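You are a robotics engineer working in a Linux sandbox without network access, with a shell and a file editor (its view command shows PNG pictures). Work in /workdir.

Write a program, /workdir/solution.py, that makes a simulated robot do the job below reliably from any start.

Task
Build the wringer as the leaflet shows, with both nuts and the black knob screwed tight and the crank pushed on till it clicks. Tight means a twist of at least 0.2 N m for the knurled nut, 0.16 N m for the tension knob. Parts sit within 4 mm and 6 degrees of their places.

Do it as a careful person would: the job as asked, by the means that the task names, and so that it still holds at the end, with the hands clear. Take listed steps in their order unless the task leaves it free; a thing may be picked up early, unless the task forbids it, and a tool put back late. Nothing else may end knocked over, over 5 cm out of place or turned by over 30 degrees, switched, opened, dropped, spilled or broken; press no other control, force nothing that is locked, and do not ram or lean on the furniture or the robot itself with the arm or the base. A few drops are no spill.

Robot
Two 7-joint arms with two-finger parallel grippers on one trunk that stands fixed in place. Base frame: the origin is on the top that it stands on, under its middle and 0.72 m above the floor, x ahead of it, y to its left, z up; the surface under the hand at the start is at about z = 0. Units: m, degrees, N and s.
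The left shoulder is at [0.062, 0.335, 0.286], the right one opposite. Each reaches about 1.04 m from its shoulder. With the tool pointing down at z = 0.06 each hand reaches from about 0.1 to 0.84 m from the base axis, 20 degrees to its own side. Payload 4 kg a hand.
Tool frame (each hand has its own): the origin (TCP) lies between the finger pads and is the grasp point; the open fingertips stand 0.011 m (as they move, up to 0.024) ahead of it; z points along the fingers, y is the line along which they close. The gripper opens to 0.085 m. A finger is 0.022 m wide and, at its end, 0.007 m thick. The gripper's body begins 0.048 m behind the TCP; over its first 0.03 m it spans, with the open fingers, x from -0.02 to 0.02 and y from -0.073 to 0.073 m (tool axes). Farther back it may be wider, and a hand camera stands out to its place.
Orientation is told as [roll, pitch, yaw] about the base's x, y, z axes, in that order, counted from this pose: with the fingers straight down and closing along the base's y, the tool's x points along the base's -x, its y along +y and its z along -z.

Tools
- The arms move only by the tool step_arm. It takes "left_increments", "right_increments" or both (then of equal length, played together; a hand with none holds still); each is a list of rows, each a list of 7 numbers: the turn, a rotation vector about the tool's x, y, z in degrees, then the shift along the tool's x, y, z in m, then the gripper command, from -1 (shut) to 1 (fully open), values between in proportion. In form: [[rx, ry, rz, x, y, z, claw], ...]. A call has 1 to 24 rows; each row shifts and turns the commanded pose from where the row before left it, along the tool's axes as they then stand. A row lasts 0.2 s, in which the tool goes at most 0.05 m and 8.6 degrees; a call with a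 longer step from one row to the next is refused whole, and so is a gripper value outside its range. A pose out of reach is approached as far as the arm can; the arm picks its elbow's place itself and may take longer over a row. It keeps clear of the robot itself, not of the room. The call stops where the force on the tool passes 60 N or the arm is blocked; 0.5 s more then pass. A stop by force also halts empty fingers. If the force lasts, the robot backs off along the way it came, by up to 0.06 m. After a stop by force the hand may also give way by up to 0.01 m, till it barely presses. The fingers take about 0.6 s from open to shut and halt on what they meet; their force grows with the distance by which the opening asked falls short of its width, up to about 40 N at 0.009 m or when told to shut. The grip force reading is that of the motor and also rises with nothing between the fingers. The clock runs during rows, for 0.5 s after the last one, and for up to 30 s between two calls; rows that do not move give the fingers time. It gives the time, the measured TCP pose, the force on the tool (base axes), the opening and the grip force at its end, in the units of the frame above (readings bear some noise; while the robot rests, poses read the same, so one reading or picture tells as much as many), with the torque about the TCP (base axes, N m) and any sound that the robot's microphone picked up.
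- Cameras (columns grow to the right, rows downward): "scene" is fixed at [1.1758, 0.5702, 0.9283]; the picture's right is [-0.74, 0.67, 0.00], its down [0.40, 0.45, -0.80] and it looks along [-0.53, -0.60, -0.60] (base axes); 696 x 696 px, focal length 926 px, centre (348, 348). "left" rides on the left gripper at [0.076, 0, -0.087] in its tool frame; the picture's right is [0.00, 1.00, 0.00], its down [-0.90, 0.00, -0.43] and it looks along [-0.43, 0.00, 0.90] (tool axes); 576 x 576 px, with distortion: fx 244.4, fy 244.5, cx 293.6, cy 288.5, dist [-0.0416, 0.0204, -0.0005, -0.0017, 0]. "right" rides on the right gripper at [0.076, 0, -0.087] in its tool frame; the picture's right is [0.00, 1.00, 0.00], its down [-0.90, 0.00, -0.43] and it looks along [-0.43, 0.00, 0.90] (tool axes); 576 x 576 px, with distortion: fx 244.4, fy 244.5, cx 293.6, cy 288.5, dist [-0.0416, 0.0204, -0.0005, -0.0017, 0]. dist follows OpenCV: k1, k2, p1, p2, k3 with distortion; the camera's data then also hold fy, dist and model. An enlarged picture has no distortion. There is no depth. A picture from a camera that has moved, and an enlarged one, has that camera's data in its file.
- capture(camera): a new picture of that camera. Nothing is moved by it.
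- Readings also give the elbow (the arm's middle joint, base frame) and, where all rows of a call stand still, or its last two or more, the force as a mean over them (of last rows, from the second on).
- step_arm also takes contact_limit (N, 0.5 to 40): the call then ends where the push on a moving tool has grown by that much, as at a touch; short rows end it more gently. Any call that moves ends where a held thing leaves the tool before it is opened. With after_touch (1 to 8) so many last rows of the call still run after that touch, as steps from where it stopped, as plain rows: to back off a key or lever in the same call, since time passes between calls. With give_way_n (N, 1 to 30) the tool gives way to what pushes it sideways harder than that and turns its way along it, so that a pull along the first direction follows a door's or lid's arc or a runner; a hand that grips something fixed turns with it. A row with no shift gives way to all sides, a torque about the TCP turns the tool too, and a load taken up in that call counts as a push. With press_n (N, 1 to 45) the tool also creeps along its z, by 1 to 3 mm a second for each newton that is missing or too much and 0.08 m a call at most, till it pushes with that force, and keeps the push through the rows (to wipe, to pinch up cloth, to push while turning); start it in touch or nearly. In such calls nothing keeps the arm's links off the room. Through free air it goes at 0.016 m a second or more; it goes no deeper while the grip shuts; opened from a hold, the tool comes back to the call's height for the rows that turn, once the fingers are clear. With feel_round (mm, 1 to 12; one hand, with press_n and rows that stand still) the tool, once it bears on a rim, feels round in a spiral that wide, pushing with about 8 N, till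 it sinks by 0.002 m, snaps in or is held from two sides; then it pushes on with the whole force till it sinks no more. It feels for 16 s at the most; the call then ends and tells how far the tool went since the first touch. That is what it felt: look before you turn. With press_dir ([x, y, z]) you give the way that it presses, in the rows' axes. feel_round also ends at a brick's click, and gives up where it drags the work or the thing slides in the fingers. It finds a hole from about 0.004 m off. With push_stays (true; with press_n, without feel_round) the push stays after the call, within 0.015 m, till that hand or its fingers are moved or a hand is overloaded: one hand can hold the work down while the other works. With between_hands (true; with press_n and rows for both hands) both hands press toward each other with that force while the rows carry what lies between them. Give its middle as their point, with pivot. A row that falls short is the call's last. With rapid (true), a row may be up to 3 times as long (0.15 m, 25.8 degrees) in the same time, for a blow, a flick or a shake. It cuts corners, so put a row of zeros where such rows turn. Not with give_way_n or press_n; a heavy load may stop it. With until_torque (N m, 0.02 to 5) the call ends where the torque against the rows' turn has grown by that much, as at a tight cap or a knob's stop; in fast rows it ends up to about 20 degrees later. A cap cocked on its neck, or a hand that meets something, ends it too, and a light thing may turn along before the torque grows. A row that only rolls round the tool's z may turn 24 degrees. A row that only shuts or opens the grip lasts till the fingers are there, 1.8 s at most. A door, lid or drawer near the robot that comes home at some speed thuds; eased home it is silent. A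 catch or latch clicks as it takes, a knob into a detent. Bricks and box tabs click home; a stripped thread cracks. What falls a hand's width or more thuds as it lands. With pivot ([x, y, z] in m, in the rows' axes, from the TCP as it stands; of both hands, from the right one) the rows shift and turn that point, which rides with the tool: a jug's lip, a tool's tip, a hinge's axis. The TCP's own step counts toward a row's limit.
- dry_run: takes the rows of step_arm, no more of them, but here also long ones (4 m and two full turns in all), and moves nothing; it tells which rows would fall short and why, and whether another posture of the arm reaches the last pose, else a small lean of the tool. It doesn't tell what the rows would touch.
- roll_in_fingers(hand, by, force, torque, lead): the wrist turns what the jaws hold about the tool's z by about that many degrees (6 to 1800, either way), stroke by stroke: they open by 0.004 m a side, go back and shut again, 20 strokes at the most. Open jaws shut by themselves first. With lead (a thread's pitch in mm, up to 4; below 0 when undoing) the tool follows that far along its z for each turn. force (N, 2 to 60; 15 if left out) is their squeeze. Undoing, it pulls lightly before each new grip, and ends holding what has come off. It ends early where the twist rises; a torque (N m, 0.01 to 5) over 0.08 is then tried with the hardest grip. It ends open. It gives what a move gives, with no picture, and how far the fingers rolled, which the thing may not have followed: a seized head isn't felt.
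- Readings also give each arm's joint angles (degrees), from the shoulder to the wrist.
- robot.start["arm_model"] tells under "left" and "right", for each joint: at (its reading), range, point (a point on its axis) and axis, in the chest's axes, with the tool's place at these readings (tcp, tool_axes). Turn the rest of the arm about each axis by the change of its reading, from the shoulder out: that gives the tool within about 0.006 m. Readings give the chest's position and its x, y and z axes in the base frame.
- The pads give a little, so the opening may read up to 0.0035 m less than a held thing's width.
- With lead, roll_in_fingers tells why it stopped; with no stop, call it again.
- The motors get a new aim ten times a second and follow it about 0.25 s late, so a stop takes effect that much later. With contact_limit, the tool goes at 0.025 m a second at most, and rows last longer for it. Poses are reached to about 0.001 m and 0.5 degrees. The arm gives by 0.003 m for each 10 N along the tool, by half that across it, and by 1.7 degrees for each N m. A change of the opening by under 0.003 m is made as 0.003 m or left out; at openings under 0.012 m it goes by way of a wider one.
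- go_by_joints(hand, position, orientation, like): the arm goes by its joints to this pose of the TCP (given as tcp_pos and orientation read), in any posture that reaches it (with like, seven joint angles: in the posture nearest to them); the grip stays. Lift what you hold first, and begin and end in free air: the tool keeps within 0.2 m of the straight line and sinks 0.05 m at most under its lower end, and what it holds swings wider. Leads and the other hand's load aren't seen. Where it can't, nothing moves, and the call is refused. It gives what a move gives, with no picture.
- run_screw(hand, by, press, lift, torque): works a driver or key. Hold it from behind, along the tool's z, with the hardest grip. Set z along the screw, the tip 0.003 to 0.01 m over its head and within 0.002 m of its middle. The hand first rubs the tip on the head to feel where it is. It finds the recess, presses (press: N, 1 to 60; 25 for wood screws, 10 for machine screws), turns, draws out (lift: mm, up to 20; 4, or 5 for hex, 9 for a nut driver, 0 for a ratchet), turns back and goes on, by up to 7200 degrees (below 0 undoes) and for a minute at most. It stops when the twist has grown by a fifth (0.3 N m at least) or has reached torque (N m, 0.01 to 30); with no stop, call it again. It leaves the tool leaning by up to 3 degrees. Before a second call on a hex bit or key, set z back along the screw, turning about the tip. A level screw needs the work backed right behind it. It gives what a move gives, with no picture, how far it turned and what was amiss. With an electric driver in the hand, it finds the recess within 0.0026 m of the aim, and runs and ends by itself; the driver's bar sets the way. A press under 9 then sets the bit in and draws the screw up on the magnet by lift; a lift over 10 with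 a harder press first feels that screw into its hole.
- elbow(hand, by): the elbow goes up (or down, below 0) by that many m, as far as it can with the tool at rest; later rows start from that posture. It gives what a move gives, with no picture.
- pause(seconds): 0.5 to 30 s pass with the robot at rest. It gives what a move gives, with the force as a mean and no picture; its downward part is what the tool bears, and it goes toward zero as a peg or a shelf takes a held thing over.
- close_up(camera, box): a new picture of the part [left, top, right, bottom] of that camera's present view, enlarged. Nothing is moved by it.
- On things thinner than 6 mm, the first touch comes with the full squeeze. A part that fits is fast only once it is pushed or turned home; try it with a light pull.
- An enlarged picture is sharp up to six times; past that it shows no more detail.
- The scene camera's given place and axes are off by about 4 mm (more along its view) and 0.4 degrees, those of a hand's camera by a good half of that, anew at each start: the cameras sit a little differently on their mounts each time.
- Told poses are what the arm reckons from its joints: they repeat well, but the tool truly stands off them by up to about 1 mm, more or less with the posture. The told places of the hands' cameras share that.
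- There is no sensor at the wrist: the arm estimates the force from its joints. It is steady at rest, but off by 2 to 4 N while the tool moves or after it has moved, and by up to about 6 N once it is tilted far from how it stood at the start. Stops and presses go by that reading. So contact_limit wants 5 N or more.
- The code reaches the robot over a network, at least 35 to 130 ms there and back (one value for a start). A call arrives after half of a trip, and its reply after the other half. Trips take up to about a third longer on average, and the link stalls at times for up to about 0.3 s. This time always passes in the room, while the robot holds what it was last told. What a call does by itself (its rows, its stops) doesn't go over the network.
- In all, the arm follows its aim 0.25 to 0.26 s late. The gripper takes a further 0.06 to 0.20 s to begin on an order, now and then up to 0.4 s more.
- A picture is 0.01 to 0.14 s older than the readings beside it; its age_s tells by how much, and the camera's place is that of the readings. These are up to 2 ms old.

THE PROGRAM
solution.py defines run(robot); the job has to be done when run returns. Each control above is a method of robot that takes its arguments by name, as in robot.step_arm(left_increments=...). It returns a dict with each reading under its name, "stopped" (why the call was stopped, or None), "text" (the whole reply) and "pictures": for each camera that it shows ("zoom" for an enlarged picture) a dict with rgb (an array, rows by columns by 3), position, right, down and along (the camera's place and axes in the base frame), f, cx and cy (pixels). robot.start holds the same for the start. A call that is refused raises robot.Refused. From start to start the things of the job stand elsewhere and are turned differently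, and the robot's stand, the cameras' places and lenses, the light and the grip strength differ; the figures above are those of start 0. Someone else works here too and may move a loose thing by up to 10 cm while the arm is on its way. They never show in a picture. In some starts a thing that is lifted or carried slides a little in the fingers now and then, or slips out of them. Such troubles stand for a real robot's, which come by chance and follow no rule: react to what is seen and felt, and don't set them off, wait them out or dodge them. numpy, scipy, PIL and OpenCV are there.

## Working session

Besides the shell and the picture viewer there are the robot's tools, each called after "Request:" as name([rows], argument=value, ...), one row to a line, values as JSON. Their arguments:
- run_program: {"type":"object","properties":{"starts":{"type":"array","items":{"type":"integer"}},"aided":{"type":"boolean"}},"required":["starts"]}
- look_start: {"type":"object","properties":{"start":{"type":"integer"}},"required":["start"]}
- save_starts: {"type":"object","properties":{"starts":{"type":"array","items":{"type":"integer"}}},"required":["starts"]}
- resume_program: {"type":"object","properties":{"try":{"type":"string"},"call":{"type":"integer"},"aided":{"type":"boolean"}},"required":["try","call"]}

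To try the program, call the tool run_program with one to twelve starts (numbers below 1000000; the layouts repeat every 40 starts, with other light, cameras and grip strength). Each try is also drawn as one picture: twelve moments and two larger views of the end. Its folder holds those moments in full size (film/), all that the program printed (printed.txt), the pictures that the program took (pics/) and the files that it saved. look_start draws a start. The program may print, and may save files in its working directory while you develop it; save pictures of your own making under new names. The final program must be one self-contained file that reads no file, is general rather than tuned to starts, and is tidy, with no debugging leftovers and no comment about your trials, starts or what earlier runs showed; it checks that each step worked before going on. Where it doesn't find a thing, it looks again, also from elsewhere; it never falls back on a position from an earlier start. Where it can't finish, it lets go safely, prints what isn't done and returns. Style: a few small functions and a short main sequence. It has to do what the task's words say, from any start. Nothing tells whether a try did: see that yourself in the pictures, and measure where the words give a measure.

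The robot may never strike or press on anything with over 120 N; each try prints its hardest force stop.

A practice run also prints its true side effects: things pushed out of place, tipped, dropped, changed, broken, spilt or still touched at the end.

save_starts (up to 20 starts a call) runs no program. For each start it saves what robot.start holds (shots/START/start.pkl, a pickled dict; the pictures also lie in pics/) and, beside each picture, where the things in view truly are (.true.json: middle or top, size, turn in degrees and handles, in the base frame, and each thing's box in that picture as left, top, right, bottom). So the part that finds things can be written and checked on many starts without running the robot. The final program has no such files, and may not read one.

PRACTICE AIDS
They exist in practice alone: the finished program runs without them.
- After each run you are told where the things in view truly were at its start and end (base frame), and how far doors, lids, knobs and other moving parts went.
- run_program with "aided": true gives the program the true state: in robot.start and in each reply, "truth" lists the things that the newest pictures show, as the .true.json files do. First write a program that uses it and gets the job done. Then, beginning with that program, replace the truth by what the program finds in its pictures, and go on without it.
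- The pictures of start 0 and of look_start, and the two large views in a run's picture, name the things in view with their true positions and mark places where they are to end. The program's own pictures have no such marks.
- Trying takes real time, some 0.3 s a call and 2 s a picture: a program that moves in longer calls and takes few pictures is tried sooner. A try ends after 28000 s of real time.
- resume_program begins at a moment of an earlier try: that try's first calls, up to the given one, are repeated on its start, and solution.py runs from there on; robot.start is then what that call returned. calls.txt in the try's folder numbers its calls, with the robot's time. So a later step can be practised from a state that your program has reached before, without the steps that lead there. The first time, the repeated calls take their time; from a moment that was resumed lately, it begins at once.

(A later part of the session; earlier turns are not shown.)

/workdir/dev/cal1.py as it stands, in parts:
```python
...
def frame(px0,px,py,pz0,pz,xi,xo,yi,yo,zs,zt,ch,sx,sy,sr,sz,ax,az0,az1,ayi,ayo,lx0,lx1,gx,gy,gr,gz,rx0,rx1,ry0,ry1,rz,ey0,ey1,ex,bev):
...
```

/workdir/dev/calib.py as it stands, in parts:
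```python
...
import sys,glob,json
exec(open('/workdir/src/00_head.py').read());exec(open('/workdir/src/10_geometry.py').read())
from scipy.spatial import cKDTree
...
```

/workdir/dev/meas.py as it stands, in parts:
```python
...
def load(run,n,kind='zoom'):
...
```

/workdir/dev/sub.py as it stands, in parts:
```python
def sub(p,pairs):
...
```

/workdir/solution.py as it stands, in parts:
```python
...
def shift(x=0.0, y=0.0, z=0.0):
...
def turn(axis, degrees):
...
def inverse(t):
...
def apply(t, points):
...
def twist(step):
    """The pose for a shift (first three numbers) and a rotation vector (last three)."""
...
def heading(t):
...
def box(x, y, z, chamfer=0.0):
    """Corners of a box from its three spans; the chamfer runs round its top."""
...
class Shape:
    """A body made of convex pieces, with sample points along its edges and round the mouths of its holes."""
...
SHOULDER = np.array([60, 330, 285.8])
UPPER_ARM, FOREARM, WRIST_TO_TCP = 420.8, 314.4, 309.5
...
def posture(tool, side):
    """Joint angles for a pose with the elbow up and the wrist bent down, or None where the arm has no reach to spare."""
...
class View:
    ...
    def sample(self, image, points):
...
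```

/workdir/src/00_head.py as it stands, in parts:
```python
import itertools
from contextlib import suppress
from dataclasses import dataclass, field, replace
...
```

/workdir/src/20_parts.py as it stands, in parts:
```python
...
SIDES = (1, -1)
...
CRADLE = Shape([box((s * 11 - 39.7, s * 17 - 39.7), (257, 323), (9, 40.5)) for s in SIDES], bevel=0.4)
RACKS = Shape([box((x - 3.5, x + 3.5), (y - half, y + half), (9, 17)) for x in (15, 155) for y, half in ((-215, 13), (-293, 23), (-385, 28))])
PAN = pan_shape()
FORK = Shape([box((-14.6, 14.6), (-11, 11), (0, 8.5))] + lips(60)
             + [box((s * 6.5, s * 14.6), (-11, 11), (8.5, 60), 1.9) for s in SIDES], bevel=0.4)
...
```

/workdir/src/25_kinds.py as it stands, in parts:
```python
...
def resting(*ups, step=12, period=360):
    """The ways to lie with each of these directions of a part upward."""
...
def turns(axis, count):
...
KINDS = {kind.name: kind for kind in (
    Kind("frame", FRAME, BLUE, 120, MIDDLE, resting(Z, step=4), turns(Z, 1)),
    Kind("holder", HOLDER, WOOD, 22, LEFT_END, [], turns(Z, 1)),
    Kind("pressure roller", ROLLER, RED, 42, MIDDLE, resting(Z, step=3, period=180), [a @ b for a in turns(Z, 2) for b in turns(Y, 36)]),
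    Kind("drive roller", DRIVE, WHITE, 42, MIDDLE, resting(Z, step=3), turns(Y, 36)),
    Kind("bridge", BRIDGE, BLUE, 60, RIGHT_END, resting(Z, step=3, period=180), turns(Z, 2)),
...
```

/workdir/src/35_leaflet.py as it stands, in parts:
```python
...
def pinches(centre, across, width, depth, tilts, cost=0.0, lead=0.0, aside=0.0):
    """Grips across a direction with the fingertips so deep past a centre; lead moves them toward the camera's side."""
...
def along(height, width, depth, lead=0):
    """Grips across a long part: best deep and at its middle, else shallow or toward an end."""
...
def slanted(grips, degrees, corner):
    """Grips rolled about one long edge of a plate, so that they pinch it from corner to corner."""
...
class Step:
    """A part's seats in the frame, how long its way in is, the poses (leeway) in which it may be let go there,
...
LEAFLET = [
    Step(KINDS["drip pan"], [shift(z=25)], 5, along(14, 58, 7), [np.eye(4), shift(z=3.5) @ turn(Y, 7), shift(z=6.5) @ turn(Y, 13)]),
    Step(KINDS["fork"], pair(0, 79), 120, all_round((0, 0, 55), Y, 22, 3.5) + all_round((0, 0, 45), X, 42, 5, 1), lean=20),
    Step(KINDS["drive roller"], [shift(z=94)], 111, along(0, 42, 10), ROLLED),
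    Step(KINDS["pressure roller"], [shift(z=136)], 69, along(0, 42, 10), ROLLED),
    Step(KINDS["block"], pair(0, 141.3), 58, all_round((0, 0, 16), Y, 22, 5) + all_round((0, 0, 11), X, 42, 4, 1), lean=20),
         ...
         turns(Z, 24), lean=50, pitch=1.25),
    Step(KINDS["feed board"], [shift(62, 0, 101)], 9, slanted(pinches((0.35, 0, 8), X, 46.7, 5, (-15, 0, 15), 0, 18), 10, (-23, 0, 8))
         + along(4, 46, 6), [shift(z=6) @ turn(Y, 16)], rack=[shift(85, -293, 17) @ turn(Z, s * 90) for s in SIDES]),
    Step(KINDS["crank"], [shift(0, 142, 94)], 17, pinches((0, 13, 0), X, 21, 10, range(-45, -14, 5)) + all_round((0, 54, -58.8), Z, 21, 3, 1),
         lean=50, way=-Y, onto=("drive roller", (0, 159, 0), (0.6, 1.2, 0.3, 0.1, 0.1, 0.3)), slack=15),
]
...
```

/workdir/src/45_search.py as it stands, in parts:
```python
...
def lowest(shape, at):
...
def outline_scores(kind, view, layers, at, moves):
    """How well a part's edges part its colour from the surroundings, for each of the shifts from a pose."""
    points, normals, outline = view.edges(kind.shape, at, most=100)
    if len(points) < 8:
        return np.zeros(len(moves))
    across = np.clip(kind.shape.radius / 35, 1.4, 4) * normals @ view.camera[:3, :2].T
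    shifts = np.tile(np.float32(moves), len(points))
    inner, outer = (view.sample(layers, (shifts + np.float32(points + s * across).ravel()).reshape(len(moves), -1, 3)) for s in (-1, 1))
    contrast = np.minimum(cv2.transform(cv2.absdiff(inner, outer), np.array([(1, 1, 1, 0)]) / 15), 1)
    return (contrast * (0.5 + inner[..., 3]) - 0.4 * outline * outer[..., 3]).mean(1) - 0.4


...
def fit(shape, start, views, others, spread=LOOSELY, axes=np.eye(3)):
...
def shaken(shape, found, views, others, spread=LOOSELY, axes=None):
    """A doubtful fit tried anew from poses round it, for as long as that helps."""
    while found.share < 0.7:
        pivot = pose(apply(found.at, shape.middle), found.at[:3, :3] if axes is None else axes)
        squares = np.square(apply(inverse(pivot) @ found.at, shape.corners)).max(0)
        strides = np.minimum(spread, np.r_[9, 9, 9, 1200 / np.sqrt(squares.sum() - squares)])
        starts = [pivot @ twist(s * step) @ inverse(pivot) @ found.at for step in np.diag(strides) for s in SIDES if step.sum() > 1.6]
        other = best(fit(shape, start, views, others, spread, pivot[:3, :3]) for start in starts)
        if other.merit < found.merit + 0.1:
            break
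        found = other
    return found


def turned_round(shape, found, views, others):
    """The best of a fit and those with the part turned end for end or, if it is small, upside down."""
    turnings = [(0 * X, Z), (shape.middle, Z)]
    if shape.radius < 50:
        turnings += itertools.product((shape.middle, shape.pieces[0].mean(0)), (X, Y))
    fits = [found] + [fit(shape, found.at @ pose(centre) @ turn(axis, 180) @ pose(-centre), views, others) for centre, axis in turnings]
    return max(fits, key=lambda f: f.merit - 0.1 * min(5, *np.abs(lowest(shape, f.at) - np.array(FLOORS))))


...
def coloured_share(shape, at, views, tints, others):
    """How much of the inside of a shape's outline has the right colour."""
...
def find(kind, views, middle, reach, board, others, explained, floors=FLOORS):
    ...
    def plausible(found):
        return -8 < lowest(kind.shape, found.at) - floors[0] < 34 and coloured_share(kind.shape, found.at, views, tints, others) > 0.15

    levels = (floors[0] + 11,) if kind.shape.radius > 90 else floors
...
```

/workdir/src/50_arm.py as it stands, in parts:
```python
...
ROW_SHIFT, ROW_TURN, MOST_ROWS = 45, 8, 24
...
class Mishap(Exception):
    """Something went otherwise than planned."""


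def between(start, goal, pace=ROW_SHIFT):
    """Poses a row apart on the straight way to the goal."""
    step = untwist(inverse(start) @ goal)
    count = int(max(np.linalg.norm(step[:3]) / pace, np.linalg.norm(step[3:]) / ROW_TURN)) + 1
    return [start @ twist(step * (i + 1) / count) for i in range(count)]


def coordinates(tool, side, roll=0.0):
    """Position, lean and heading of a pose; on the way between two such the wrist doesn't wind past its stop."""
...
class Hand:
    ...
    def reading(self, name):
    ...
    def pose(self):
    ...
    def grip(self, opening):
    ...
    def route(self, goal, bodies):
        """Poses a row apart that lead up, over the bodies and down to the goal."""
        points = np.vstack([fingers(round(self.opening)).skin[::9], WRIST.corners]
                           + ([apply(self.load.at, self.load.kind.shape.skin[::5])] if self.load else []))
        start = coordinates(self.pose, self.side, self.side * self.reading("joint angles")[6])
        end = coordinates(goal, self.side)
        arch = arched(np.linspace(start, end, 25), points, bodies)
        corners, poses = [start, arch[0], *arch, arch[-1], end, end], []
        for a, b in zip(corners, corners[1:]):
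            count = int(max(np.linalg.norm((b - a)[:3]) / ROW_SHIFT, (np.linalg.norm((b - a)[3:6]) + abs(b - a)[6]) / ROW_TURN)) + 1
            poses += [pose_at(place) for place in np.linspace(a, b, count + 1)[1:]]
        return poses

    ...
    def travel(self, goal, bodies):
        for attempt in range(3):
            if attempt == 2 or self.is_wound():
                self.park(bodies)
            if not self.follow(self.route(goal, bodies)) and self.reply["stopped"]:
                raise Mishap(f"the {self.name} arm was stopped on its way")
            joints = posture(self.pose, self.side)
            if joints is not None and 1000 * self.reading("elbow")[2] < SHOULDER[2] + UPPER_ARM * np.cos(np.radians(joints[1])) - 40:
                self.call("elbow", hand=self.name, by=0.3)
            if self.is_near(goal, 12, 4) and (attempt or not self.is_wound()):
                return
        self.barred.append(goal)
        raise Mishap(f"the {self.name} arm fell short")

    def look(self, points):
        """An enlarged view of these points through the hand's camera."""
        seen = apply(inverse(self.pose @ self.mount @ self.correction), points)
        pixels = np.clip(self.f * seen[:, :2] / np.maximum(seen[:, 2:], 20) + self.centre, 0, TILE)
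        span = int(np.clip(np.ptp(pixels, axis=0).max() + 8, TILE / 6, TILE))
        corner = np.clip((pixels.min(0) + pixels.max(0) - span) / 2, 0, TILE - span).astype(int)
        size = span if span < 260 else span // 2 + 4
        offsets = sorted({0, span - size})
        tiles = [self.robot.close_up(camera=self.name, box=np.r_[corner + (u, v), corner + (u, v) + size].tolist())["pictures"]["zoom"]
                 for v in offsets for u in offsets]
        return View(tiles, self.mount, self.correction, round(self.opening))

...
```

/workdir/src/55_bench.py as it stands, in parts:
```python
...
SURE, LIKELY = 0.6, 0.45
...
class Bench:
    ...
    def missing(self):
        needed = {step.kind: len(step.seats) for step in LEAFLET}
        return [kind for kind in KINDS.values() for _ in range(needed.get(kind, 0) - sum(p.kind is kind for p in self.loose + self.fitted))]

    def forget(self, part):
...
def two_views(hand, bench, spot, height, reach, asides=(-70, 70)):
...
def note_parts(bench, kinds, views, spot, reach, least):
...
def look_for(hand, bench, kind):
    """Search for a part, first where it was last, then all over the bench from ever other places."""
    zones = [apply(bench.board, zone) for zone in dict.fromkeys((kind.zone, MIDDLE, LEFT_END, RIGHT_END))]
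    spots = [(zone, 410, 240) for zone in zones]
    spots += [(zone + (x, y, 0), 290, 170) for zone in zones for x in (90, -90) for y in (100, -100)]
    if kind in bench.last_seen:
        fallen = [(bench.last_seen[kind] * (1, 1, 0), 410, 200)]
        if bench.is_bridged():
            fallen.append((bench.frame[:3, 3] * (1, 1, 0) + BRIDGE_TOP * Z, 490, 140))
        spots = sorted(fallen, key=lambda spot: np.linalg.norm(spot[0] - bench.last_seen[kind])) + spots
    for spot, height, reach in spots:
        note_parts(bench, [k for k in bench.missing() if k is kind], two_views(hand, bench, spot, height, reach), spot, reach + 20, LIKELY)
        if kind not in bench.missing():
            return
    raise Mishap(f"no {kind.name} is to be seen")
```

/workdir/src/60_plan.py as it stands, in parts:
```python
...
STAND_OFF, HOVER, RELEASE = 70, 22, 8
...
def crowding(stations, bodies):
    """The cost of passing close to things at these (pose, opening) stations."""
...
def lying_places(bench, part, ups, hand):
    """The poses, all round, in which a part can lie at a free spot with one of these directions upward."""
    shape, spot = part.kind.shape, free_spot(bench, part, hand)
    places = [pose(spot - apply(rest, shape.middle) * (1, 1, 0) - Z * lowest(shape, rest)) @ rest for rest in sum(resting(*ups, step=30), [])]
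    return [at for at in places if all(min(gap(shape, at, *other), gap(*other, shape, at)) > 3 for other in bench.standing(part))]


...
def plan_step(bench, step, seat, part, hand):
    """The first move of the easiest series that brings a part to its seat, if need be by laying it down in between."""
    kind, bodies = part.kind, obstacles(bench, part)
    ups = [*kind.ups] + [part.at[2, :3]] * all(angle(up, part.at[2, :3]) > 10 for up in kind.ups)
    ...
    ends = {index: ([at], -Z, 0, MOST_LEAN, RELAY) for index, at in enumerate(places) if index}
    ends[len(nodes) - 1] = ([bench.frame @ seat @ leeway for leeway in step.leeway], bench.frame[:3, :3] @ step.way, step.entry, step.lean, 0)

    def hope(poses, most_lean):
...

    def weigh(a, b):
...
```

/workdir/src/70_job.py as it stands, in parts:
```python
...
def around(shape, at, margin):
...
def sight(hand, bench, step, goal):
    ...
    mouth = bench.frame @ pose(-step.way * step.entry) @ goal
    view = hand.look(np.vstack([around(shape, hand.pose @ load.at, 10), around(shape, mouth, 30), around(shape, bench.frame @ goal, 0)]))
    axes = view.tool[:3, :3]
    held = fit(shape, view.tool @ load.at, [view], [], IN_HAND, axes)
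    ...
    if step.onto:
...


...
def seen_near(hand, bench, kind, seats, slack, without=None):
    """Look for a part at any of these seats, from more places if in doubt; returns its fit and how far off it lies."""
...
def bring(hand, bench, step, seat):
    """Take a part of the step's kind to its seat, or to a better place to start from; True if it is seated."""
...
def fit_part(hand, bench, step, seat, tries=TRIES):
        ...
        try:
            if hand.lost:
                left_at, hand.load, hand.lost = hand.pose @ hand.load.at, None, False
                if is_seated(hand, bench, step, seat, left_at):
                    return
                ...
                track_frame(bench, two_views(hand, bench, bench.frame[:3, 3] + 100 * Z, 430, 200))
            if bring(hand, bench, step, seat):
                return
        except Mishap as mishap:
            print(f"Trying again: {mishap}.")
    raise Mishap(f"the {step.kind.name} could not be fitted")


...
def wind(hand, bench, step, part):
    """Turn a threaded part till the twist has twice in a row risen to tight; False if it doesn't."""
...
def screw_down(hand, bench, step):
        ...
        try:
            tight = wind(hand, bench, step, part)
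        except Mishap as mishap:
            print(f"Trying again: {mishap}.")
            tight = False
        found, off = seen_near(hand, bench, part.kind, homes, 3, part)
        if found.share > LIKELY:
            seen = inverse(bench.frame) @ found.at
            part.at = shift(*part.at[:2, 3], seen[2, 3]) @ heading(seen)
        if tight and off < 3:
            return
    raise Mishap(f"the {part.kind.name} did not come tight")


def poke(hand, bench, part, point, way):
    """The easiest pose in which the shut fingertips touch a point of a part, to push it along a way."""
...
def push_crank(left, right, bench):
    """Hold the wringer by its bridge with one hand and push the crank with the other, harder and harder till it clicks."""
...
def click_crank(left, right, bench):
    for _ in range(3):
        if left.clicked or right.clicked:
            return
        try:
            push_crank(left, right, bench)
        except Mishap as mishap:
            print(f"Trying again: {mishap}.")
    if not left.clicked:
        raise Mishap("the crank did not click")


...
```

```bash
cd /workdir && cat > /tmp/e.py <<'EOF'
exec(open('/workdir/dev/sub.py').read())
sub('src/00_head.py',[("from contextlib import suppress","from contextlib import contextmanager, suppress")])
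sub('src/20_parts.py',[("""RACKS = Shape([box((x - 3.5, x + 3.5), (y - half, y + half), (9, 17)) for x in (15, 155) for y, half in ((-215, 13), (-293, 23), (-385, 28))])
""","""RACKS = Shape([box((x - 3.5, x + 3.5), (y - half, y + half), (9, 17))
               for x in (15, 155) for y, half in ((-215, 13), (-293, 23), (-385, 28))])
""")])
sub('src/25_kinds.py',[("""resting(Z, step=3, period=180), [a @ b for a in turns(Z, 2) for b in turns(Y, 36)]),""",
"""resting(Z, step=3, period=180),
         [a @ b for a in turns(Z, 2) for b in turns(Y, 36)]),""")])
sub('src/35_leaflet.py',[("""    Step(KINDS["feed board"], [shift(62, 0, 101)], 9, slanted(pinches((0.35, 0, 8), X, 46.7, 5, (-15, 0, 15), 0, 18), 10, (-23, 0, 8))
         + along(4, 46, 6), [shift(z=6) @ turn(Y, 16)], rack=""","""    Step(KINDS["feed board"], [shift(62, 0, 101)], 9,
         slanted(pinches((0.35, 0, 8), X, 46.7, 5, (-15, 0, 15), 0, 18), 10, (-23, 0, 8)) + along(4, 46, 6),
         [shift(z=6) @ turn(Y, 16)], rack="""),
("""17, pinches((0, 13, 0), X, 21, 10, range(-45, -14, 5)) +""","""17,
         pinches((0, 13, 0), X, 21, 10, range(-45, -14, 5)) +""")])
sub('src/45_search.py',[("""    inner, outer = (view.sample(layers, (shifts + np.float32(points + s * across).ravel()).reshape(len(moves), -1, 3)) for s in (-1, 1))
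""","""    inner, outer = (view.sample(layers, (shifts + np.float32(points + s * across).ravel()).reshape(len(moves), -1, 3))
                    for s in (-1, 1))
"""),
("""        starts = [pivot @ twist(s * step) @ inverse(pivot) @ found.at for step in np.diag(strides) for s in SIDES if step.sum() > 1.6]
""","""        starts = [pivot @ twist(s * step) @ inverse(pivot) @ found.at
                  for step in np.diag(strides) for s in SIDES if step.sum() > 1.6]
"""),
("""    fits = [found] + [fit(shape, found.at @ pose(centre) @ turn(axis, 180) @ pose(-centre), views, others) for centre, axis in turnings]
""","""    starts = [found.at @ pose(centre) @ turn(axis, 180) @ pose(-centre) for centre, axis in turnings]
    fits = [found] + [fit(shape, start, views, others) for start in starts]
"""),
("""        return -8 < lowest(kind.shape, found.at) - floors[0] < 34 and coloured_share(kind.shape, found.at, views, tints, others) > 0.15
""","""        height = lowest(kind.shape, found.at) - floors[0]
        return -8 < height < 34 and coloured_share(kind.shape, found.at, views, tints, others) > 0.15
""")])
sub('src/50_arm.py',[('''    """Something went otherwise than planned."""
''','''    """Something went otherwise than planned."""


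@contextmanager
def one_try():
    """Report a mishap and go on to the next try."""
    try:
        yield
    except Mishap as mishap:
        print(f"Trying again: {mishap}.")
'''),
("""            count = int(max(np.linalg.norm((b - a)[:3]) / ROW_SHIFT, (np.linalg.norm((b - a)[3:6]) + abs(b - a)[6]) / ROW_TURN)) + 1
""","""            distance, degrees = np.linalg.norm((b - a)[:3]), np.linalg.norm((b - a)[3:6]) + abs(b - a)[6]
            count = int(max(distance / ROW_SHIFT, degrees / ROW_TURN)) + 1
"""),
("""            joints = posture(self.pose, self.side)
            if joints is not None and 1000 * self.reading("elbow")[2] < SHOULDER[2] + UPPER_ARM * np.cos(np.radians(joints[1])) - 40:
""","""            joints, elbow_height = posture(self.pose, self.side), 1000 * self.reading("elbow")[2]
            if joints is not None and elbow_height < SHOULDER[2] + UPPER_ARM * np.cos(np.radians(joints[1])) - 40:
"""),
("""        tiles = [self.robot.close_up(camera=self.name, box=np.r_[corner + (u, v), corner + (u, v) + size].tolist())["pictures"]["zoom"]
                 for v in offsets for u in offsets]
""","""        boxes = [np.r_[corner + (u, v), corner + (u, v) + size].tolist() for v in offsets for u in offsets]
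        tiles = [self.robot.close_up(camera=self.name, box=part)["pictures"]["zoom"] for part in boxes]
""")])
sub('src/55_bench.py',[("""        needed = {step.kind: len(step.seats) for step in LEAFLET}
        return [kind for kind in KINDS.values() for _ in range(needed.get(kind, 0) - sum(p.kind is kind for p in self.loose + self.fitted))]
""","""        needed, known = {step.kind: len(step.seats) for step in LEAFLET}, [part.kind for part in self.loose + self.fitted]
        return [kind for kind in KINDS.values() for _ in range(needed.get(kind, 0) - known.count(kind))]
"""),
("""        note_parts(bench, [k for k in bench.missing() if k is kind], two_views(hand, bench, spot, height, reach), spot, reach + 20, LIKELY)
""","""        views = two_views(hand, bench, spot, height, reach)
        note_parts(bench, [kind] * bench.missing().count(kind), views, spot, reach + 20, LIKELY)
""")])
sub('src/60_plan.py',[("""        return crowding([(tool, opening)] + [(tool @ shift(z=-back), opening) for back in (15, 40, STAND_OFF)], bodies + [(kind.shape, at)]) \\
            + crowding([(tool, grip.width), (shift(z=30) @ tool, grip.width), (shift(z=90) @ tool, grip.width)], bodies)
""","""        coming = [(tool @ shift(z=-back), opening) for back in (0, 15, 40, STAND_OFF)]
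        lifting = [(shift(z=rise) @ tool, grip.width) for rise in (0, 30, 90)]
        return crowding(coming, bodies + [(kind.shape, at)]) + crowding(lifting, bodies)
"""),
("""    places = [pose(spot - apply(rest, shape.middle) * (1, 1, 0) - Z * lowest(shape, rest)) @ rest for rest in sum(resting(*ups, step=30), [])]
""","""    places = [pose(spot - apply(rest, shape.middle) * (1, 1, 0) - Z * lowest(shape, rest)) @ rest
              for rest in sum(resting(*ups, step=30), [])]
"""),
("""    ends[len(nodes) - 1] = ([bench.frame @ seat @ leeway for leeway in step.leeway], bench.frame[:3, :3] @ step.way, step.entry, step.lean, 0)
""","""    seats = [bench.frame @ seat @ leeway for leeway in step.leeway]
    ends[len(nodes) - 1] = (seats, bench.frame[:3, :3] @ step.way, step.entry, step.lean, 0)
""")])
sub('src/70_job.py',[("""    view = hand.look(np.vstack([around(shape, hand.pose @ load.at, 10), around(shape, mouth, 30), around(shape, bench.frame @ goal, 0)]))
""","""    places = ((hand.pose @ load.at, 10), (mouth, 30), (bench.frame @ goal, 0))
    view = hand.look(np.vstack([around(shape, at, margin) for at, margin in places]))
"""),
("""        try:
            if hand.lost:
""","""        with one_try():
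            if hand.lost:
"""),
("""            if bring(hand, bench, step, seat):
                return
        except Mishap as mishap:
            print(f"Trying again: {mishap}.")
""","""            if bring(hand, bench, step, seat):
                return
"""),
("""        try:
            tight = wind(hand, bench, step, part)
        except Mishap as mishap:
            print(f"Trying again: {mishap}.")
            tight = False
        found, off = seen_near(hand, bench, part.kind, homes, 3, part)
        if found.share > LIKELY:
            seen = inverse(bench.frame) @ found.at
            part.at = shift(*part.at[:2, 3], seen[2, 3]) @ heading(seen)
        if tight and off < 3:
            return
""","""        tight = False
        with one_try():
            tight = wind(hand, bench, step, part)
        with one_try():
            found, off = seen_near(hand, bench, part.kind, homes, 3, part)
            if found.share > LIKELY:
                seen = inverse(bench.frame) @ found.at
                part.at = shift(*part.at[:2, 3], seen[2, 3]) @ heading(seen)
            if tight and off < 3:
                return
"""),
("""        if left.clicked or right.clicked:
            return
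        try:
            push_crank(left, right, bench)
        except Mishap as mishap:
            print(f"Trying again: {mishap}.")
    if not left.clicked:
""","""        if not (left.clicked or right.clicked):
            with one_try():
                push_crank(left, right, bench)
    if not (left.clicked or right.clicked):
""")])
EOF
python3 /tmp/e.py && python3 dev/names.py && awk 'length>132 {print FILENAME":"FNR": "length}' src/*.py; dev/build.sh && timeout 500 python3 dev/t_plan.py '016_start[0-2]' 2>&1 | tail -8; grep -n -i 'trace\|debug\|truth\|open(\|pickle\|start [0-9]' solution.py
```

```text
undefined []
unused ['__init__', 'run', '_']
long []
1628 solution.py
start0: drip  1.3(15/7) fork 0.5(5/5) fork 0.5(5/5) drive 0.9(3/0) press 0.8(1/0) block 0.5(5/5) RELAY-block 11.9(0/0) block 0.6(5/5) buffe 0.2(2/0) buffe 0.2(1/0) bar 0.5(2/0) bridg 2.4(15/0) nut 1.2(16/0) RELAY-nut 23.6(4/0) nut 12.5(45/45) RELAY-knob 27.6(7/0) knob 12.9(45/45) feed  4.3(10/26) crank 4.0(25/25) 5s
start1: drip  2.7(4/13) RELAY-fork 12.8(15/15) fork 1.5(5/5) RELAY-fork 11.9(0/0) fork 0.6(5/5) drive 0.9(2/8) press 1.0(0/8) block 1.2(5/5) block 0.7(5/5) buffe 0.2(1/0) buffe 0.3(1/0) bar 0.6(2/0) bridg 0.6(2/0) nut 1.8(14/5)[3s] nut 8.7(2/45) knob 11.8(42/45) feed  5.4(10/26) crank 4.0(25/25) 8s
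start2: drip  1.5(3/0) fork 0.6(5/5) fork 0.6(5/5) drive 0.7(0/0) press 0.7(3/0) block 0.5(5/5) block 0.5(5/5) buffe 0.2(0/0) RELAY-buffe 13.1(13/9) buffe 1.9(19/10) bar 0.4(0/0) bridg 0.4(2/0) nut 0.2(1/0) nut 0.5(5/10) knob 17.4(46/45) feed  5.0(9/26) crank 4.1(25/25) 4s
```

Request:
run_program(starts=[1007,2031,3033,4038,5006,6008,7010,8011,9013,10014], aided=false)

```text
start 1007: the program ran to its end; ended at 1354 s after 525 calls; force stops 0; side effects: none; picture: runs/024_start1007/film.png
truly, at the start (base frame, m): drip pan middle [0.385, 0.055, 0.021], turned -180.0 degrees; drive roller middle [0.491, -0.321, 0.03], turned 180.0 degrees; pressure roller middle [0.564, -0.33, 0.03], turned 180.0 degrees; bearing fork middle [0.341, -0.13, 0.039], turned 96.0 degrees; pressure block middle [0.502, -0.116, 0.032], turned -147.0 degrees; rubber buffer middle [0.56, -0.152, 0.017], turned 104.0 degrees; bearing fork middle [0.407, -0.131, 0.039], turned 178.0 degrees; pressure block middle [0.372, -0.07, 0.032], turned 14.0 degrees; rubber buffer middle [0.605, -0.085, 0.013], turned 96.0 degrees; pressure bar middle [0.435, -0.545, 0.021], turned 180.0 degrees; bridge plate middle [0.435, -0.715, 0.024], turned -180.0 degrees; feed board middle [0.435, -0.623, 0.021], turned 180.0 degrees; knurled nut middle [0.572, 0.044, 0.017], turned -87.0 degrees; knurled nut middle [0.582, 0.112, 0.009], turned 72.0 degrees; tension knob middle [0.503, -0.005, 0.036], turned 90.0 degrees; crank middle [0.311, -0.044, 0.049], turned -180.0 degrees
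truly, at the end (base frame, m): drip pan middle [0.35, -0.331, 0.037], turned -90.0 degrees; drive roller middle [0.35, -0.323, 0.094], turned 180.0 degrees; pressure roller middle [0.351, -0.332, 0.135], turned 180.0 degrees; bearing fork middle [0.351, -0.206, 0.109], turned 90.0 degrees; pressure block middle [0.35, -0.456, 0.164], turned -90.0 degrees; rubber buffer middle [0.35, -0.456, 0.171], turned 78.0 degrees; bearing fork middle [0.35, -0.456, 0.109], turned 90.0 degrees; pressure block middle [0.35, -0.206, 0.164], turned 90.0 degrees; rubber buffer middle [0.35, -0.206, 0.171], turned 101.0 degrees; pressure bar middle [0.349, -0.332, 0.183], turned 90.0 degrees; bridge plate middle [0.349, -0.331, 0.206], turned 90.0 degrees; feed board middle [0.412, -0.331, 0.105], turned 90.0 degrees; knurled nut middle [0.373, -0.456, 0.22], turned -156.0 degrees; knurled nut middle [0.327, -0.206, 0.22], turned 32.0 degrees; tension knob middle [0.349, -0.331, 0.212], turned 31.0 degrees; crank middle [0.352, -0.15, 0.065], turned -1.0 degrees
Trying again: the drip pan is not in its seat.

start 2031: the program ran to its end; ended at 1300 s after 485 calls; force stops 0; side effects: none; picture: runs/024_start2031/film.png
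truly, at the start (base frame, m): drip pan middle [0.398, 0.078, 0.021], turned 80.0 degrees; drive roller middle [0.491, -0.321, 0.03], turned 180.0 degrees; pressure roller middle [0.564, -0.33, 0.03], turned 180.0 degrees; bearing fork middle [0.549, -0.055, 0.039], turned 85.0 degrees; pressure block middle [0.312, -0.155, 0.032], turned -93.0 degrees; rubber buffer middle [0.352, -0.099, 0.017], turned 120.0 degrees; bearing fork middle [0.41, -0.064, 0.039], turned -77.0 degrees; pressure block middle [0.48, -0.065, 0.032], turned 90.0 degrees; rubber buffer middle [0.605, -0.153, 0.012], turned -111.0 degrees; pressure bar middle [0.435, -0.545, 0.021], turned -180.0 degrees; bridge plate middle [0.435, -0.715, 0.024], turned -180.0 degrees; feed board middle [0.435, -0.623, 0.021], turned -180.0 degrees; knurled nut middle [0.529, 0.086, 0.017], turned -15.0 degrees; knurled nut middle [0.578, 0.094, 0.017], turned -6.0 degrees; tension knob middle [0.503, -0.005, 0.036], turned 90.0 degrees; crank middle [0.311, -0.044, 0.049], turned -180.0 degrees
truly, at the end (base frame, m): drip pan middle [0.351, -0.33, 0.037], turned -90.0 degrees; drive roller middle [0.349, -0.322, 0.094], turned 180.0 degrees; pressure roller middle [0.35, -0.332, 0.135], turned 0.0 degrees; bearing fork middle [0.35, -0.206, 0.109], turned 90.0 degrees; pressure block middle [0.35, -0.206, 0.164], turned -90.0 degrees; rubber buffer middle [0.35, -0.456, 0.171], turned 99.0 degrees; bearing fork middle [0.35, -0.456, 0.109], turned -90.0 degrees; pressure block middle [0.35, -0.456, 0.164], turned 90.0 degrees; rubber buffer middle [0.351, -0.206, 0.171], turned -122.0 degrees; pressure bar middle [0.352, -0.332, 0.183], turned 90.0 degrees; bridge plate middle [0.35, -0.331,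 0.206], turned 90.0 degrees; feed board middle [0.411, -0.33, 0.105], turned 90.0 degrees; knurled nut middle [0.327, -0.205, 0.22], turned -35.0 degrees; knurled nut middle [0.373, -0.455, 0.22], turned -77.0 degrees; tension knob middle [0.35, -0.331, 0.212], turned 30.0 degrees; crank middle [0.35, -0.149, 0.065], turned -5.0 degrees

start 3033: the program ran to its end; ended at 1291 s after 460 calls; force stops 0; side effects: none; picture: runs/024_start3033/film.png
truly, at the start (base frame, m): drip pan middle [0.309, 0.08, 0.021], turned 3.0 degrees; drive roller middle [0.491, -0.321, 0.03], turned 180.0 degrees; pressure roller middle [0.564, -0.33, 0.03], turned 180.0 degrees; bearing fork middle [0.308, -0.129, 0.039], turned 146.0 degrees; pressure block middle [0.48, -0.12, 0.032], turned 90.0 degrees; rubber buffer middle [0.605, -0.138, 0.012], turned -133.0 degrees; bearing fork middle [0.412, -0.12, 0.039], turned -57.0 degrees; pressure block middle [0.46, -0.06, 0.032], turned 86.0 degrees; rubber buffer middle [0.525, -0.082, 0.017], turned -51.0 degrees; pressure bar middle [0.435, -0.545, 0.021], turned -180.0 degrees; bridge plate middle [0.407, -0.736, 0.024], turned -178.0 degrees; feed board middle [0.435, -0.623, 0.021], turned -180.0 degrees; knurled nut middle [0.494, 0.061, 0.017], turned -26.0 degrees; knurled nut middle [0.396, 0.004, 0.017], turned 113.0 degrees; tension knob middle [0.503, -0.005, 0.036], turned 90.0 degrees; crank middle [0.311, -0.044, 0.049], turned -180.0 degrees
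truly, at the end (base frame, m): drip pan middle [0.351, -0.331, 0.037], turned -90.0 degrees; drive roller middle [0.35, -0.323, 0.094], turned 180.0 degrees; pressure roller middle [0.351, -0.331, 0.135], turned 180.0 degrees; bearing fork middle [0.35, -0.205, 0.109], turned 90.0 degrees; pressure block middle [0.35, -0.455, 0.164], turned 90.0 degrees; rubber buffer middle [0.349, -0.205, 0.171], turned -128.0 degrees; bearing fork middle [0.35, -0.456, 0.109], turned -90.0 degrees; pressure block middle [0.35, -0.206, 0.164], turned 90.0 degrees; rubber buffer middle [0.35, -0.456, 0.171], turned -80.0 degrees; pressure bar middle [0.349, -0.331, 0.183], turned 90.0 degrees; bridge plate middle [0.351, -0.329, 0.206], turned 90.0 degrees; feed board middle [0.411, -0.331, 0.105], turned 90.0 degrees; knurled nut middle [0.327, -0.205, 0.22], turned -58.0 degrees; knurled nut middle [0.373, -0.455, 0.22], turned 39.0 degrees; tension knob middle [0.351, -0.329, 0.212], turned 39.0 degrees; crank middle [0.35, -0.15, 0.065], turned -177.0 degrees
Trying again: the fork slipped out.

start 4038: the program ran to its end; ended at 1352 s after 535 calls; force stops 0; side effects: none; picture: runs/024_start4038/film.png
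truly, at the start (base frame, m): drip pan middle [0.435, 0.005, 0.021], turned 180.0 degrees; drive roller middle [0.541, -0.371, 0.03], turned 180.0 degrees; pressure roller middle [0.614, -0.38, 0.03], turned 180.0 degrees; bearing fork middle [0.395, -0.176, 0.039], turned -59.0 degrees; pressure block middle [0.607, -0.126, 0.032], turned -165.0 degrees; rubber buffer middle [0.598, -0.205, 0.017], turned 164.0 degrees; bearing fork middle [0.439, -0.124, 0.039], turned 64.0 degrees; pressure block middle [0.5, -0.107, 0.032], turned -39.0 degrees; rubber buffer middle [0.654, -0.166, 0.012], turned 59.0 degrees; pressure bar middle [0.485, -0.595, 0.021], turned 180.0 degrees; bridge plate middle [0.471, -0.81, 0.02], turned 154.0 degrees; feed board middle [0.485, -0.673, 0.021], turned 180.0 degrees; knurled nut middle [0.657, 0.013, 0.009], turned 70.0 degrees; knurled nut middle [0.596, 0.038, 0.017], turned -91.0 degrees; tension knob middle [0.553, -0.055, 0.036], turned 90.0 degrees; crank middle [0.361, -0.094, 0.049], turned -180.0 degrees
truly, at the end (base frame, m): drip pan middle [0.4, -0.381, 0.037], turned 90.0 degrees; drive roller middle [0.4, -0.373, 0.094], turned 180.0 degrees; pressure roller middle [0.401, -0.38, 0.135], turned 180.0 degrees; bearing fork middle [0.4, -0.256, 0.109], turned -90.0 degrees; pressure block middle [0.4, -0.256, 0.164], turned 90.0 degrees; rubber buffer middle [0.399, -0.507, 0.171], turned 155.0 degrees; bearing fork middle [0.4, -0.506, 0.109], turned 90.0 degrees; pressure block middle [0.399, -0.506, 0.164], turned -90.0 degrees; rubber buffer middle [0.399, -0.257, 0.171], turned -120.0 degrees; pressure bar middle [0.399, -0.382, 0.183], turned 90.0 degrees; bridge plate middle [0.4, -0.381, 0.206],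 turned 90.0 degrees; feed board middle [0.461, -0.382, 0.105], turned 90.0 degrees; knurled nut middle [0.377, -0.256, 0.22], turned 74.0 degrees; knurled nut middle [0.423, -0.506, 0.22], turned 172.0 degrees; tension knob middle [0.4, -0.381, 0.212], turned 77.0 degrees; crank middle [0.401, -0.2, 0.065], turned -2.0 degrees
Trying again: the drip pan slipped out.
Trying again: the bridge slipped out.

start 5006: the program ran to its end; ended at 1415 s after 532 calls; force stops 0; side effects: none; picture: runs/024_start5006/film.png
truly, at the start (base frame, m): drip pan middle [0.481, 0.092, 0.021], turned -136.0 degrees; drive roller middle [0.541, -0.321, 0.03], turned 180.0 degrees; pressure roller middle [0.614, -0.33, 0.03], turned 180.0 degrees; bearing fork middle [0.45, -0.115, 0.039], turned 90.0 degrees; pressure block middle [0.53, -0.12, 0.032], turned 90.0 degrees; rubber buffer middle [0.478, -0.153, 0.017], turned 89.0 degrees; bearing fork middle [0.366, -0.139, 0.039], turned -146.0 degrees; pressure block middle [0.547, -0.048, 0.032], turned 112.0 degrees; rubber buffer middle [0.632, -0.071, 0.017], turned -41.0 degrees; pressure bar middle [0.485, -0.545, 0.021], turned 180.0 degrees; bridge plate middle [0.485, -0.715, 0.024], turned 180.0 degrees; feed board middle [0.485, -0.623, 0.021], turned 180.0 degrees; knurled nut middle [0.61, -0.01, 0.017], turned 90.0 degrees; knurled nut middle [0.657, 0.015, 0.009], turned 150.0 degrees; tension knob middle [0.648, 0.077, 0.018], turned 142.0 degrees; crank middle [0.361, -0.044, 0.049], turned -180.0 degrees
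truly, at the end (base frame, m): drip pan middle [0.4, -0.331, 0.037], turned 90.0 degrees; drive roller middle [0.401, -0.323, 0.094], turned 180.0 degrees; pressure roller middle [0.401, -0.331, 0.135], turned -180.0 degrees; bearing fork middle [0.401, -0.456, 0.109], turned 90.0 degrees; pressure block middle [0.4, -0.456, 0.164], turned 90.0 degrees; rubber buffer middle [0.399, -0.206, 0.171], turned -18.0 degrees; bearing fork middle [0.4, -0.206, 0.109], turned 90.0 degrees; pressure block middle [0.4, -0.206, 0.164], turned 90.0 degrees; rubber buffer middle [0.401, -0.456, 0.171], turned -77.0 degrees; bridge plate middle [0.399, -0.331, 0.206], turned 90.0 degrees; feed board middle [0.462, -0.33, 0.105], turned 90.0 degrees; knurled nut middle [0.424, -0.456, 0.22], turned 13.0 degrees; knurled nut middle [0.377, -0.206, 0.22], turned 148.0 degrees; tension knob middle [0.399, -0.331, 0.212], turned -45.0 degrees; crank middle [0.401, -0.15, 0.065], turned -1.0 degrees; wringer frame middle [0.413, -0.331, 0.117], turned 90.0 degrees
Trying again: the fork slipped out.
Trying again: the fork slipped out.

start 6008: the program ran to its end; ended at 1478 s after 549 calls; force stops 0; side effects: none; picture: runs/024_start6008/film.png
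truly, at the start (base frame, m): drip pan middle [0.412, 0.113, 0.02], turned 72.0 degrees; drive roller middle [0.491, -0.321, 0.03], turned 180.0 degrees; pressure roller middle [0.564, -0.33, 0.03], turned 180.0 degrees; bearing fork middle [0.319, -0.146, 0.039], turned -150.0 degrees; pressure block middle [0.379, -0.144, 0.032], turned 117.0 degrees; rubber buffer middle [0.531, -0.13, 0.017], turned 84.0 degrees; bearing fork middle [0.557, -0.06, 0.039], turned -107.0 degrees; pressure block middle [0.48, -0.065, 0.032], turned 90.0 degrees; rubber buffer middle [0.481, -0.107, 0.017], turned 96.0 degrees; pressure bar middle [0.435, -0.545, 0.021], turned -180.0 degrees; bridge plate middle [0.402, -0.75, 0.023], turned 15.0 degrees; feed board middle [0.435, -0.623, 0.021], turned -180.0 degrees; knurled nut middle [0.605, 0.021, 0.01], turned 10.0 degrees; knurled nut middle [0.318, 0.056, 0.017], turned 177.0 degrees; tension knob middle [0.509, 0.072, 0.027], turned -179.0 degrees; crank middle [0.311, -0.044, 0.049], turned -180.0 degrees
truly, at the end (base frame, m): drip pan middle [0.351, -0.33, 0.037], turned -90.0 degrees; drive roller middle [0.35, -0.323, 0.094], turned -180.0 degrees; pressure roller middle [0.351, -0.33, 0.135], turned -180.0 degrees; bearing fork middle [0.351, -0.206, 0.109], turned 90.0 degrees; pressure block middle [0.35, -0.205, 0.164], turned 90.0 degrees; rubber buffer middle [0.349, -0.205, 0.171], turned 60.0 degrees; bearing fork middle [0.351, -0.456, 0.109], turned -90.0 degrees; pressure block middle [0.35, -0.455, 0.164], turned 90.0 degrees; rubber buffer middle [0.349, -0.455, 0.171], turned 71.0 degrees; pressure bar middle [0.348, -0.329, 0.183], turned 90.0 degrees; bridge plate middle [0.35, -0.33, 0.206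], turned -90.0 degrees; feed board middle [0.412, -0.33, 0.105], turned 90.0 degrees; knurled nut middle [0.327, -0.205, 0.22], turned -33.0 degrees; knurled nut middle [0.373, -0.455, 0.22], turned 85.0 degrees; tension knob middle [0.35, -0.33, 0.212], turned 151.0 degrees; crank middle [0.35, -0.15, 0.065], turned -179.0 degrees

start 7010: the program ran to its end; ended at 1356 s after 516 calls; force stops 0; side effects: none; picture: runs/024_start7010/film.png
truly, at the start (base frame, m): drip pan middle [0.435, 0.005, 0.021], turned -180.0 degrees; drive roller middle [0.541, -0.371, 0.03], turned 180.0 degrees; pressure roller middle [0.614, -0.38, 0.03], turned 180.0 degrees; bearing fork middle [0.466, -0.187, 0.039], turned 53.0 degrees; pressure block middle [0.53, -0.17, 0.032], turned 90.0 degrees; rubber buffer middle [0.596, -0.156, 0.017], turned -137.0 degrees; bearing fork middle [0.45, -0.105, 0.039], turned 90.0 degrees; pressure block middle [0.534, -0.096, 0.032], turned -53.0 degrees; rubber buffer middle [0.403, -0.143, 0.017], turned 109.0 degrees; pressure bar middle [0.485, -0.595, 0.021], turned 180.0 degrees; bridge plate middle [0.485, -0.765, 0.024], turned -180.0 degrees; feed board middle [0.485, -0.673, 0.021], turned 180.0 degrees; knurled nut middle [0.616, -0.077, 0.017], turned -168.0 degrees; knurled nut middle [0.577, 0.022, 0.017], turned -166.0 degrees; tension knob middle [0.48, -0.056, 0.026], turned 179.0 degrees; crank middle [0.361, -0.094, 0.049], turned -180.0 degrees
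truly, at the end (base frame, m): drip pan middle [0.4, -0.381, 0.037], turned 90.0 degrees; drive roller middle [0.4, -0.373, 0.094], turned 180.0 degrees; pressure roller middle [0.401, -0.381, 0.135], turned 180.0 degrees; bearing fork middle [0.4, -0.256, 0.109], turned -90.0 degrees; pressure block middle [0.4, -0.256, 0.164], turned 90.0 degrees; rubber buffer middle [0.399, -0.505, 0.171], turned -155.0 degrees; bearing fork middle [0.4, -0.506, 0.109], turned 90.0 degrees; pressure block middle [0.399, -0.506, 0.164], turned -90.0 degrees; rubber buffer middle [0.399, -0.255, 0.171], turned 97.0 degrees; pressure bar middle [0.399, -0.381, 0.183], turned 90.0 degrees; bridge plate middle [0.401, -0.381, 0.206], turned 90.0 degrees; feed board middle [0.461, -0.38, 0.105], turned 90.0 degrees; knurled nut middle [0.423, -0.505, 0.22], turned 117.0 degrees; knurled nut middle [0.377, -0.255, 0.22], turned 155.0 degrees; tension knob middle [0.401, -0.381, 0.212], turned 77.0 degrees; crank middle [0.401, -0.2, 0.065], turned -4.0 degrees

start 8011: the program ran to its end; ended at 1375 s after 522 calls; force stops 0; side effects: none; picture: runs/024_start8011/film.png
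truly, at the start (base frame, m): drip pan middle [0.435, 0.055, 0.021], turned -180.0 degrees; drive roller middle [0.541, -0.321, 0.03], turned 180.0 degrees; pressure roller middle [0.614, -0.33, 0.03], turned 180.0 degrees; bearing fork middle [0.41, -0.11, 0.039], turned 118.0 degrees; pressure block middle [0.477, -0.122, 0.032], turned 72.0 degrees; rubber buffer middle [0.607, -0.161, 0.017], turned 50.0 degrees; bearing fork middle [0.45, -0.055, 0.039], turned 90.0 degrees; pressure block middle [0.53, -0.065, 0.032], turned 90.0 degrees; rubber buffer middle [0.655, -0.065, 0.012], turned 8.0 degrees; pressure bar middle [0.485, -0.545, 0.021], turned -180.0 degrees; bridge plate middle [0.485, -0.715, 0.024], turned -180.0 degrees; feed board middle [0.485, -0.623, 0.021], turned -180.0 degrees; knurled nut middle [0.655, -0.151, 0.009], turned -88.0 degrees; knurled nut middle [0.577, 0.076, 0.017], turned 19.0 degrees; tension knob middle [0.628, 0.063, 0.026], turned -75.0 degrees; crank middle [0.361, -0.044, 0.049], turned -180.0 degrees
truly, at the end (base frame, m): drip pan middle [0.4, -0.33, 0.037], turned 90.0 degrees; drive roller middle [0.4, -0.323, 0.094], turned 180.0 degrees; pressure roller middle [0.401, -0.331, 0.135], turned 180.0 degrees; bearing fork middle [0.4, -0.455, 0.109], turned 90.0 degrees; pressure block middle [0.4, -0.205, 0.164], turned 90.0 degrees; rubber buffer middle [0.399, -0.455, 0.171], turned 34.0 degrees; bearing fork middle [0.4, -0.205, 0.109], turned 90.0 degrees; pressure block middle [0.399, -0.455, 0.164], turned 90.0 degrees; rubber buffer middle [0.399, -0.205, 0.171], turned -91.0 degrees; pressure bar middle [0.4, -0.331, 0.183], turned 90.0 degrees; bridge plate middle [0.4, -0.329, 0.206], turned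 90.0 degrees; feed board middle [0.461, -0.329, 0.105], turned 90.0 degrees; knurled nut middle [0.377, -0.205, 0.22], turned -176.0 degrees; knurled nut middle [0.423, -0.455, 0.22], turned -58.0 degrees; tension knob middle [0.4, -0.329, 0.212], turned 152.0 degrees; crank middle [0.4, -0.149, 0.065], turned -178.0 degrees

start 9013: the program ran to its end; ended at 1391 s after 517 calls; force stops 0; side effects: none; picture: runs/024_start9013/film.png
truly, at the start (base frame, m): drip pan middle [0.471, 0.157, 0.02], turned -76.0 degrees; drive roller middle [0.541, -0.271, 0.03], turned 180.0 degrees; pressure roller middle [0.614, -0.28, 0.03], turned 180.0 degrees; bearing fork middle [0.356, -0.073, 0.039], turned -125.0 degrees; pressure block middle [0.566, -0.083, 0.032], turned 172.0 degrees; rubber buffer middle [0.446, -0.102, 0.017], turned -82.0 degrees; bearing fork middle [0.439, -0.037, 0.039], turned -167.0 degrees; pressure block middle [0.639, -0.1, 0.032], turned 52.0 degrees; rubber buffer middle [0.497, -0.094, 0.017], turned 155.0 degrees; pressure bar middle [0.485, -0.495, 0.021], turned 180.0 degrees; bridge plate middle [0.476, -0.709, 0.02], turned -19.0 degrees; feed board middle [0.485, -0.573, 0.021], turned 180.0 degrees; knurled nut middle [0.642, 0.162, 0.009], turned 139.0 degrees; knurled nut middle [0.572, 0.159, 0.009], turned 114.0 degrees; tension knob middle [0.589, 0.089, 0.027], turned 178.0 degrees; crank middle [0.361, 0.006, 0.049], turned -180.0 degrees
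truly, at the end (base frame, m): drip pan middle [0.401, -0.281, 0.037], turned 90.0 degrees; drive roller middle [0.4, -0.273, 0.094], turned 180.0 degrees; pressure roller middle [0.4, -0.281, 0.135], turned 0.0 degrees; bearing fork middle [0.4, -0.155, 0.109], turned -90.0 degrees; pressure block middle [0.4, -0.405, 0.164], turned 90.0 degrees; rubber buffer middle [0.4, -0.156, 0.171], turned -144.0 degrees; bearing fork middle [0.399, -0.406, 0.109], turned 90.0 degrees; pressure block middle [0.4, -0.155, 0.164], turned 90.0 degrees; rubber buffer middle [0.4, -0.405, 0.171], turned 129.0 degrees; pressure bar middle [0.401, -0.281, 0.183], turned 90.0 degrees; bridge plate middle [0.4, -0.279, 0.206], turned -90.0 degrees; feed board middle [0.461, -0.28, 0.105], turned 90.0 degrees; knurled nut middle [0.423, -0.405, 0.22], turned 44.0 degrees; knurled nut middle [0.377, -0.155, 0.22], turned 59.0 degrees; tension knob middle [0.4, -0.279, 0.212], turned -134.0 degrees; crank middle [0.401, -0.1, 0.065], turned -2.0 degrees

start 10014: the program ran to its end; ended at 1345 s after 503 calls; force stops 0; side effects: none; picture: runs/024_start10014/film.png
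truly, at the start (base frame, m): drip pan middle [0.386, 0.065, 0.019], turned -5.0 degrees; drive roller middle [0.541, -0.371, 0.03], turned 180.0 degrees; pressure roller middle [0.614, -0.38, 0.03], turned 180.0 degrees; bearing fork middle [0.441, -0.184, 0.039], turned -134.0 degrees; pressure block middle [0.394, -0.172, 0.032], turned -177.0 degrees; rubber buffer middle [0.63, -0.205, 0.017], turned -27.0 degrees; bearing fork middle [0.462, -0.097, 0.039], turned -128.0 degrees; pressure block middle [0.543, -0.109, 0.032], turned 35.0 degrees; rubber buffer middle [0.61, -0.12, 0.017], turned 90.0 degrees; pressure bar middle [0.485, -0.595, 0.021], turned 180.0 degrees; bridge plate middle [0.542, -0.827, 0.017], turned -31.0 degrees; feed board middle [0.485, -0.673, 0.021], turned 180.0 degrees; knurled nut middle [0.327, -0.199, 0.017], turned -70.0 degrees; knurled nut middle [0.633, -0.058, 0.017], turned 47.0 degrees; tension knob middle [0.576, 0.037, 0.027], turned 78.0 degrees; crank middle [0.361, -0.094, 0.049], turned -180.0 degrees
truly, at the end (base frame, m): drip pan middle [0.401, -0.381, 0.037], turned -90.0 degrees; drive roller middle [0.4, -0.373, 0.094], turned 180.0 degrees; pressure roller middle [0.401, -0.382, 0.135], turned 180.0 degrees; bearing fork middle [0.4, -0.506, 0.109], turned -90.0 degrees; pressure block middle [0.4, -0.256, 0.164], turned 90.0 degrees; rubber buffer middle [0.399, -0.256, 0.171], turned -38.0 degrees; bearing fork middle [0.4, -0.256, 0.109], turned -90.0 degrees; pressure block middle [0.399, -0.506, 0.164], turned -90.0 degrees; rubber buffer middle [0.399, -0.506, 0.171], turned 70.0 degrees; pressure bar middle [0.399, -0.381, 0.183], turned 90.0 degrees; bridge plate middle [0.401, -0.381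, 0.206], turned 90.0 degrees; feed board middle [0.461, -0.381, 0.105], turned 90.0 degrees; knurled nut middle [0.377, -0.255, 0.22], turned -131.0 degrees; knurled nut middle [0.423, -0.505, 0.22], turned -33.0 degrees; tension knob middle [0.401, -0.381, 0.212], turned 137.0 degrees; crank middle [0.401, -0.2, 0.065], turned -1.0 degrees
```

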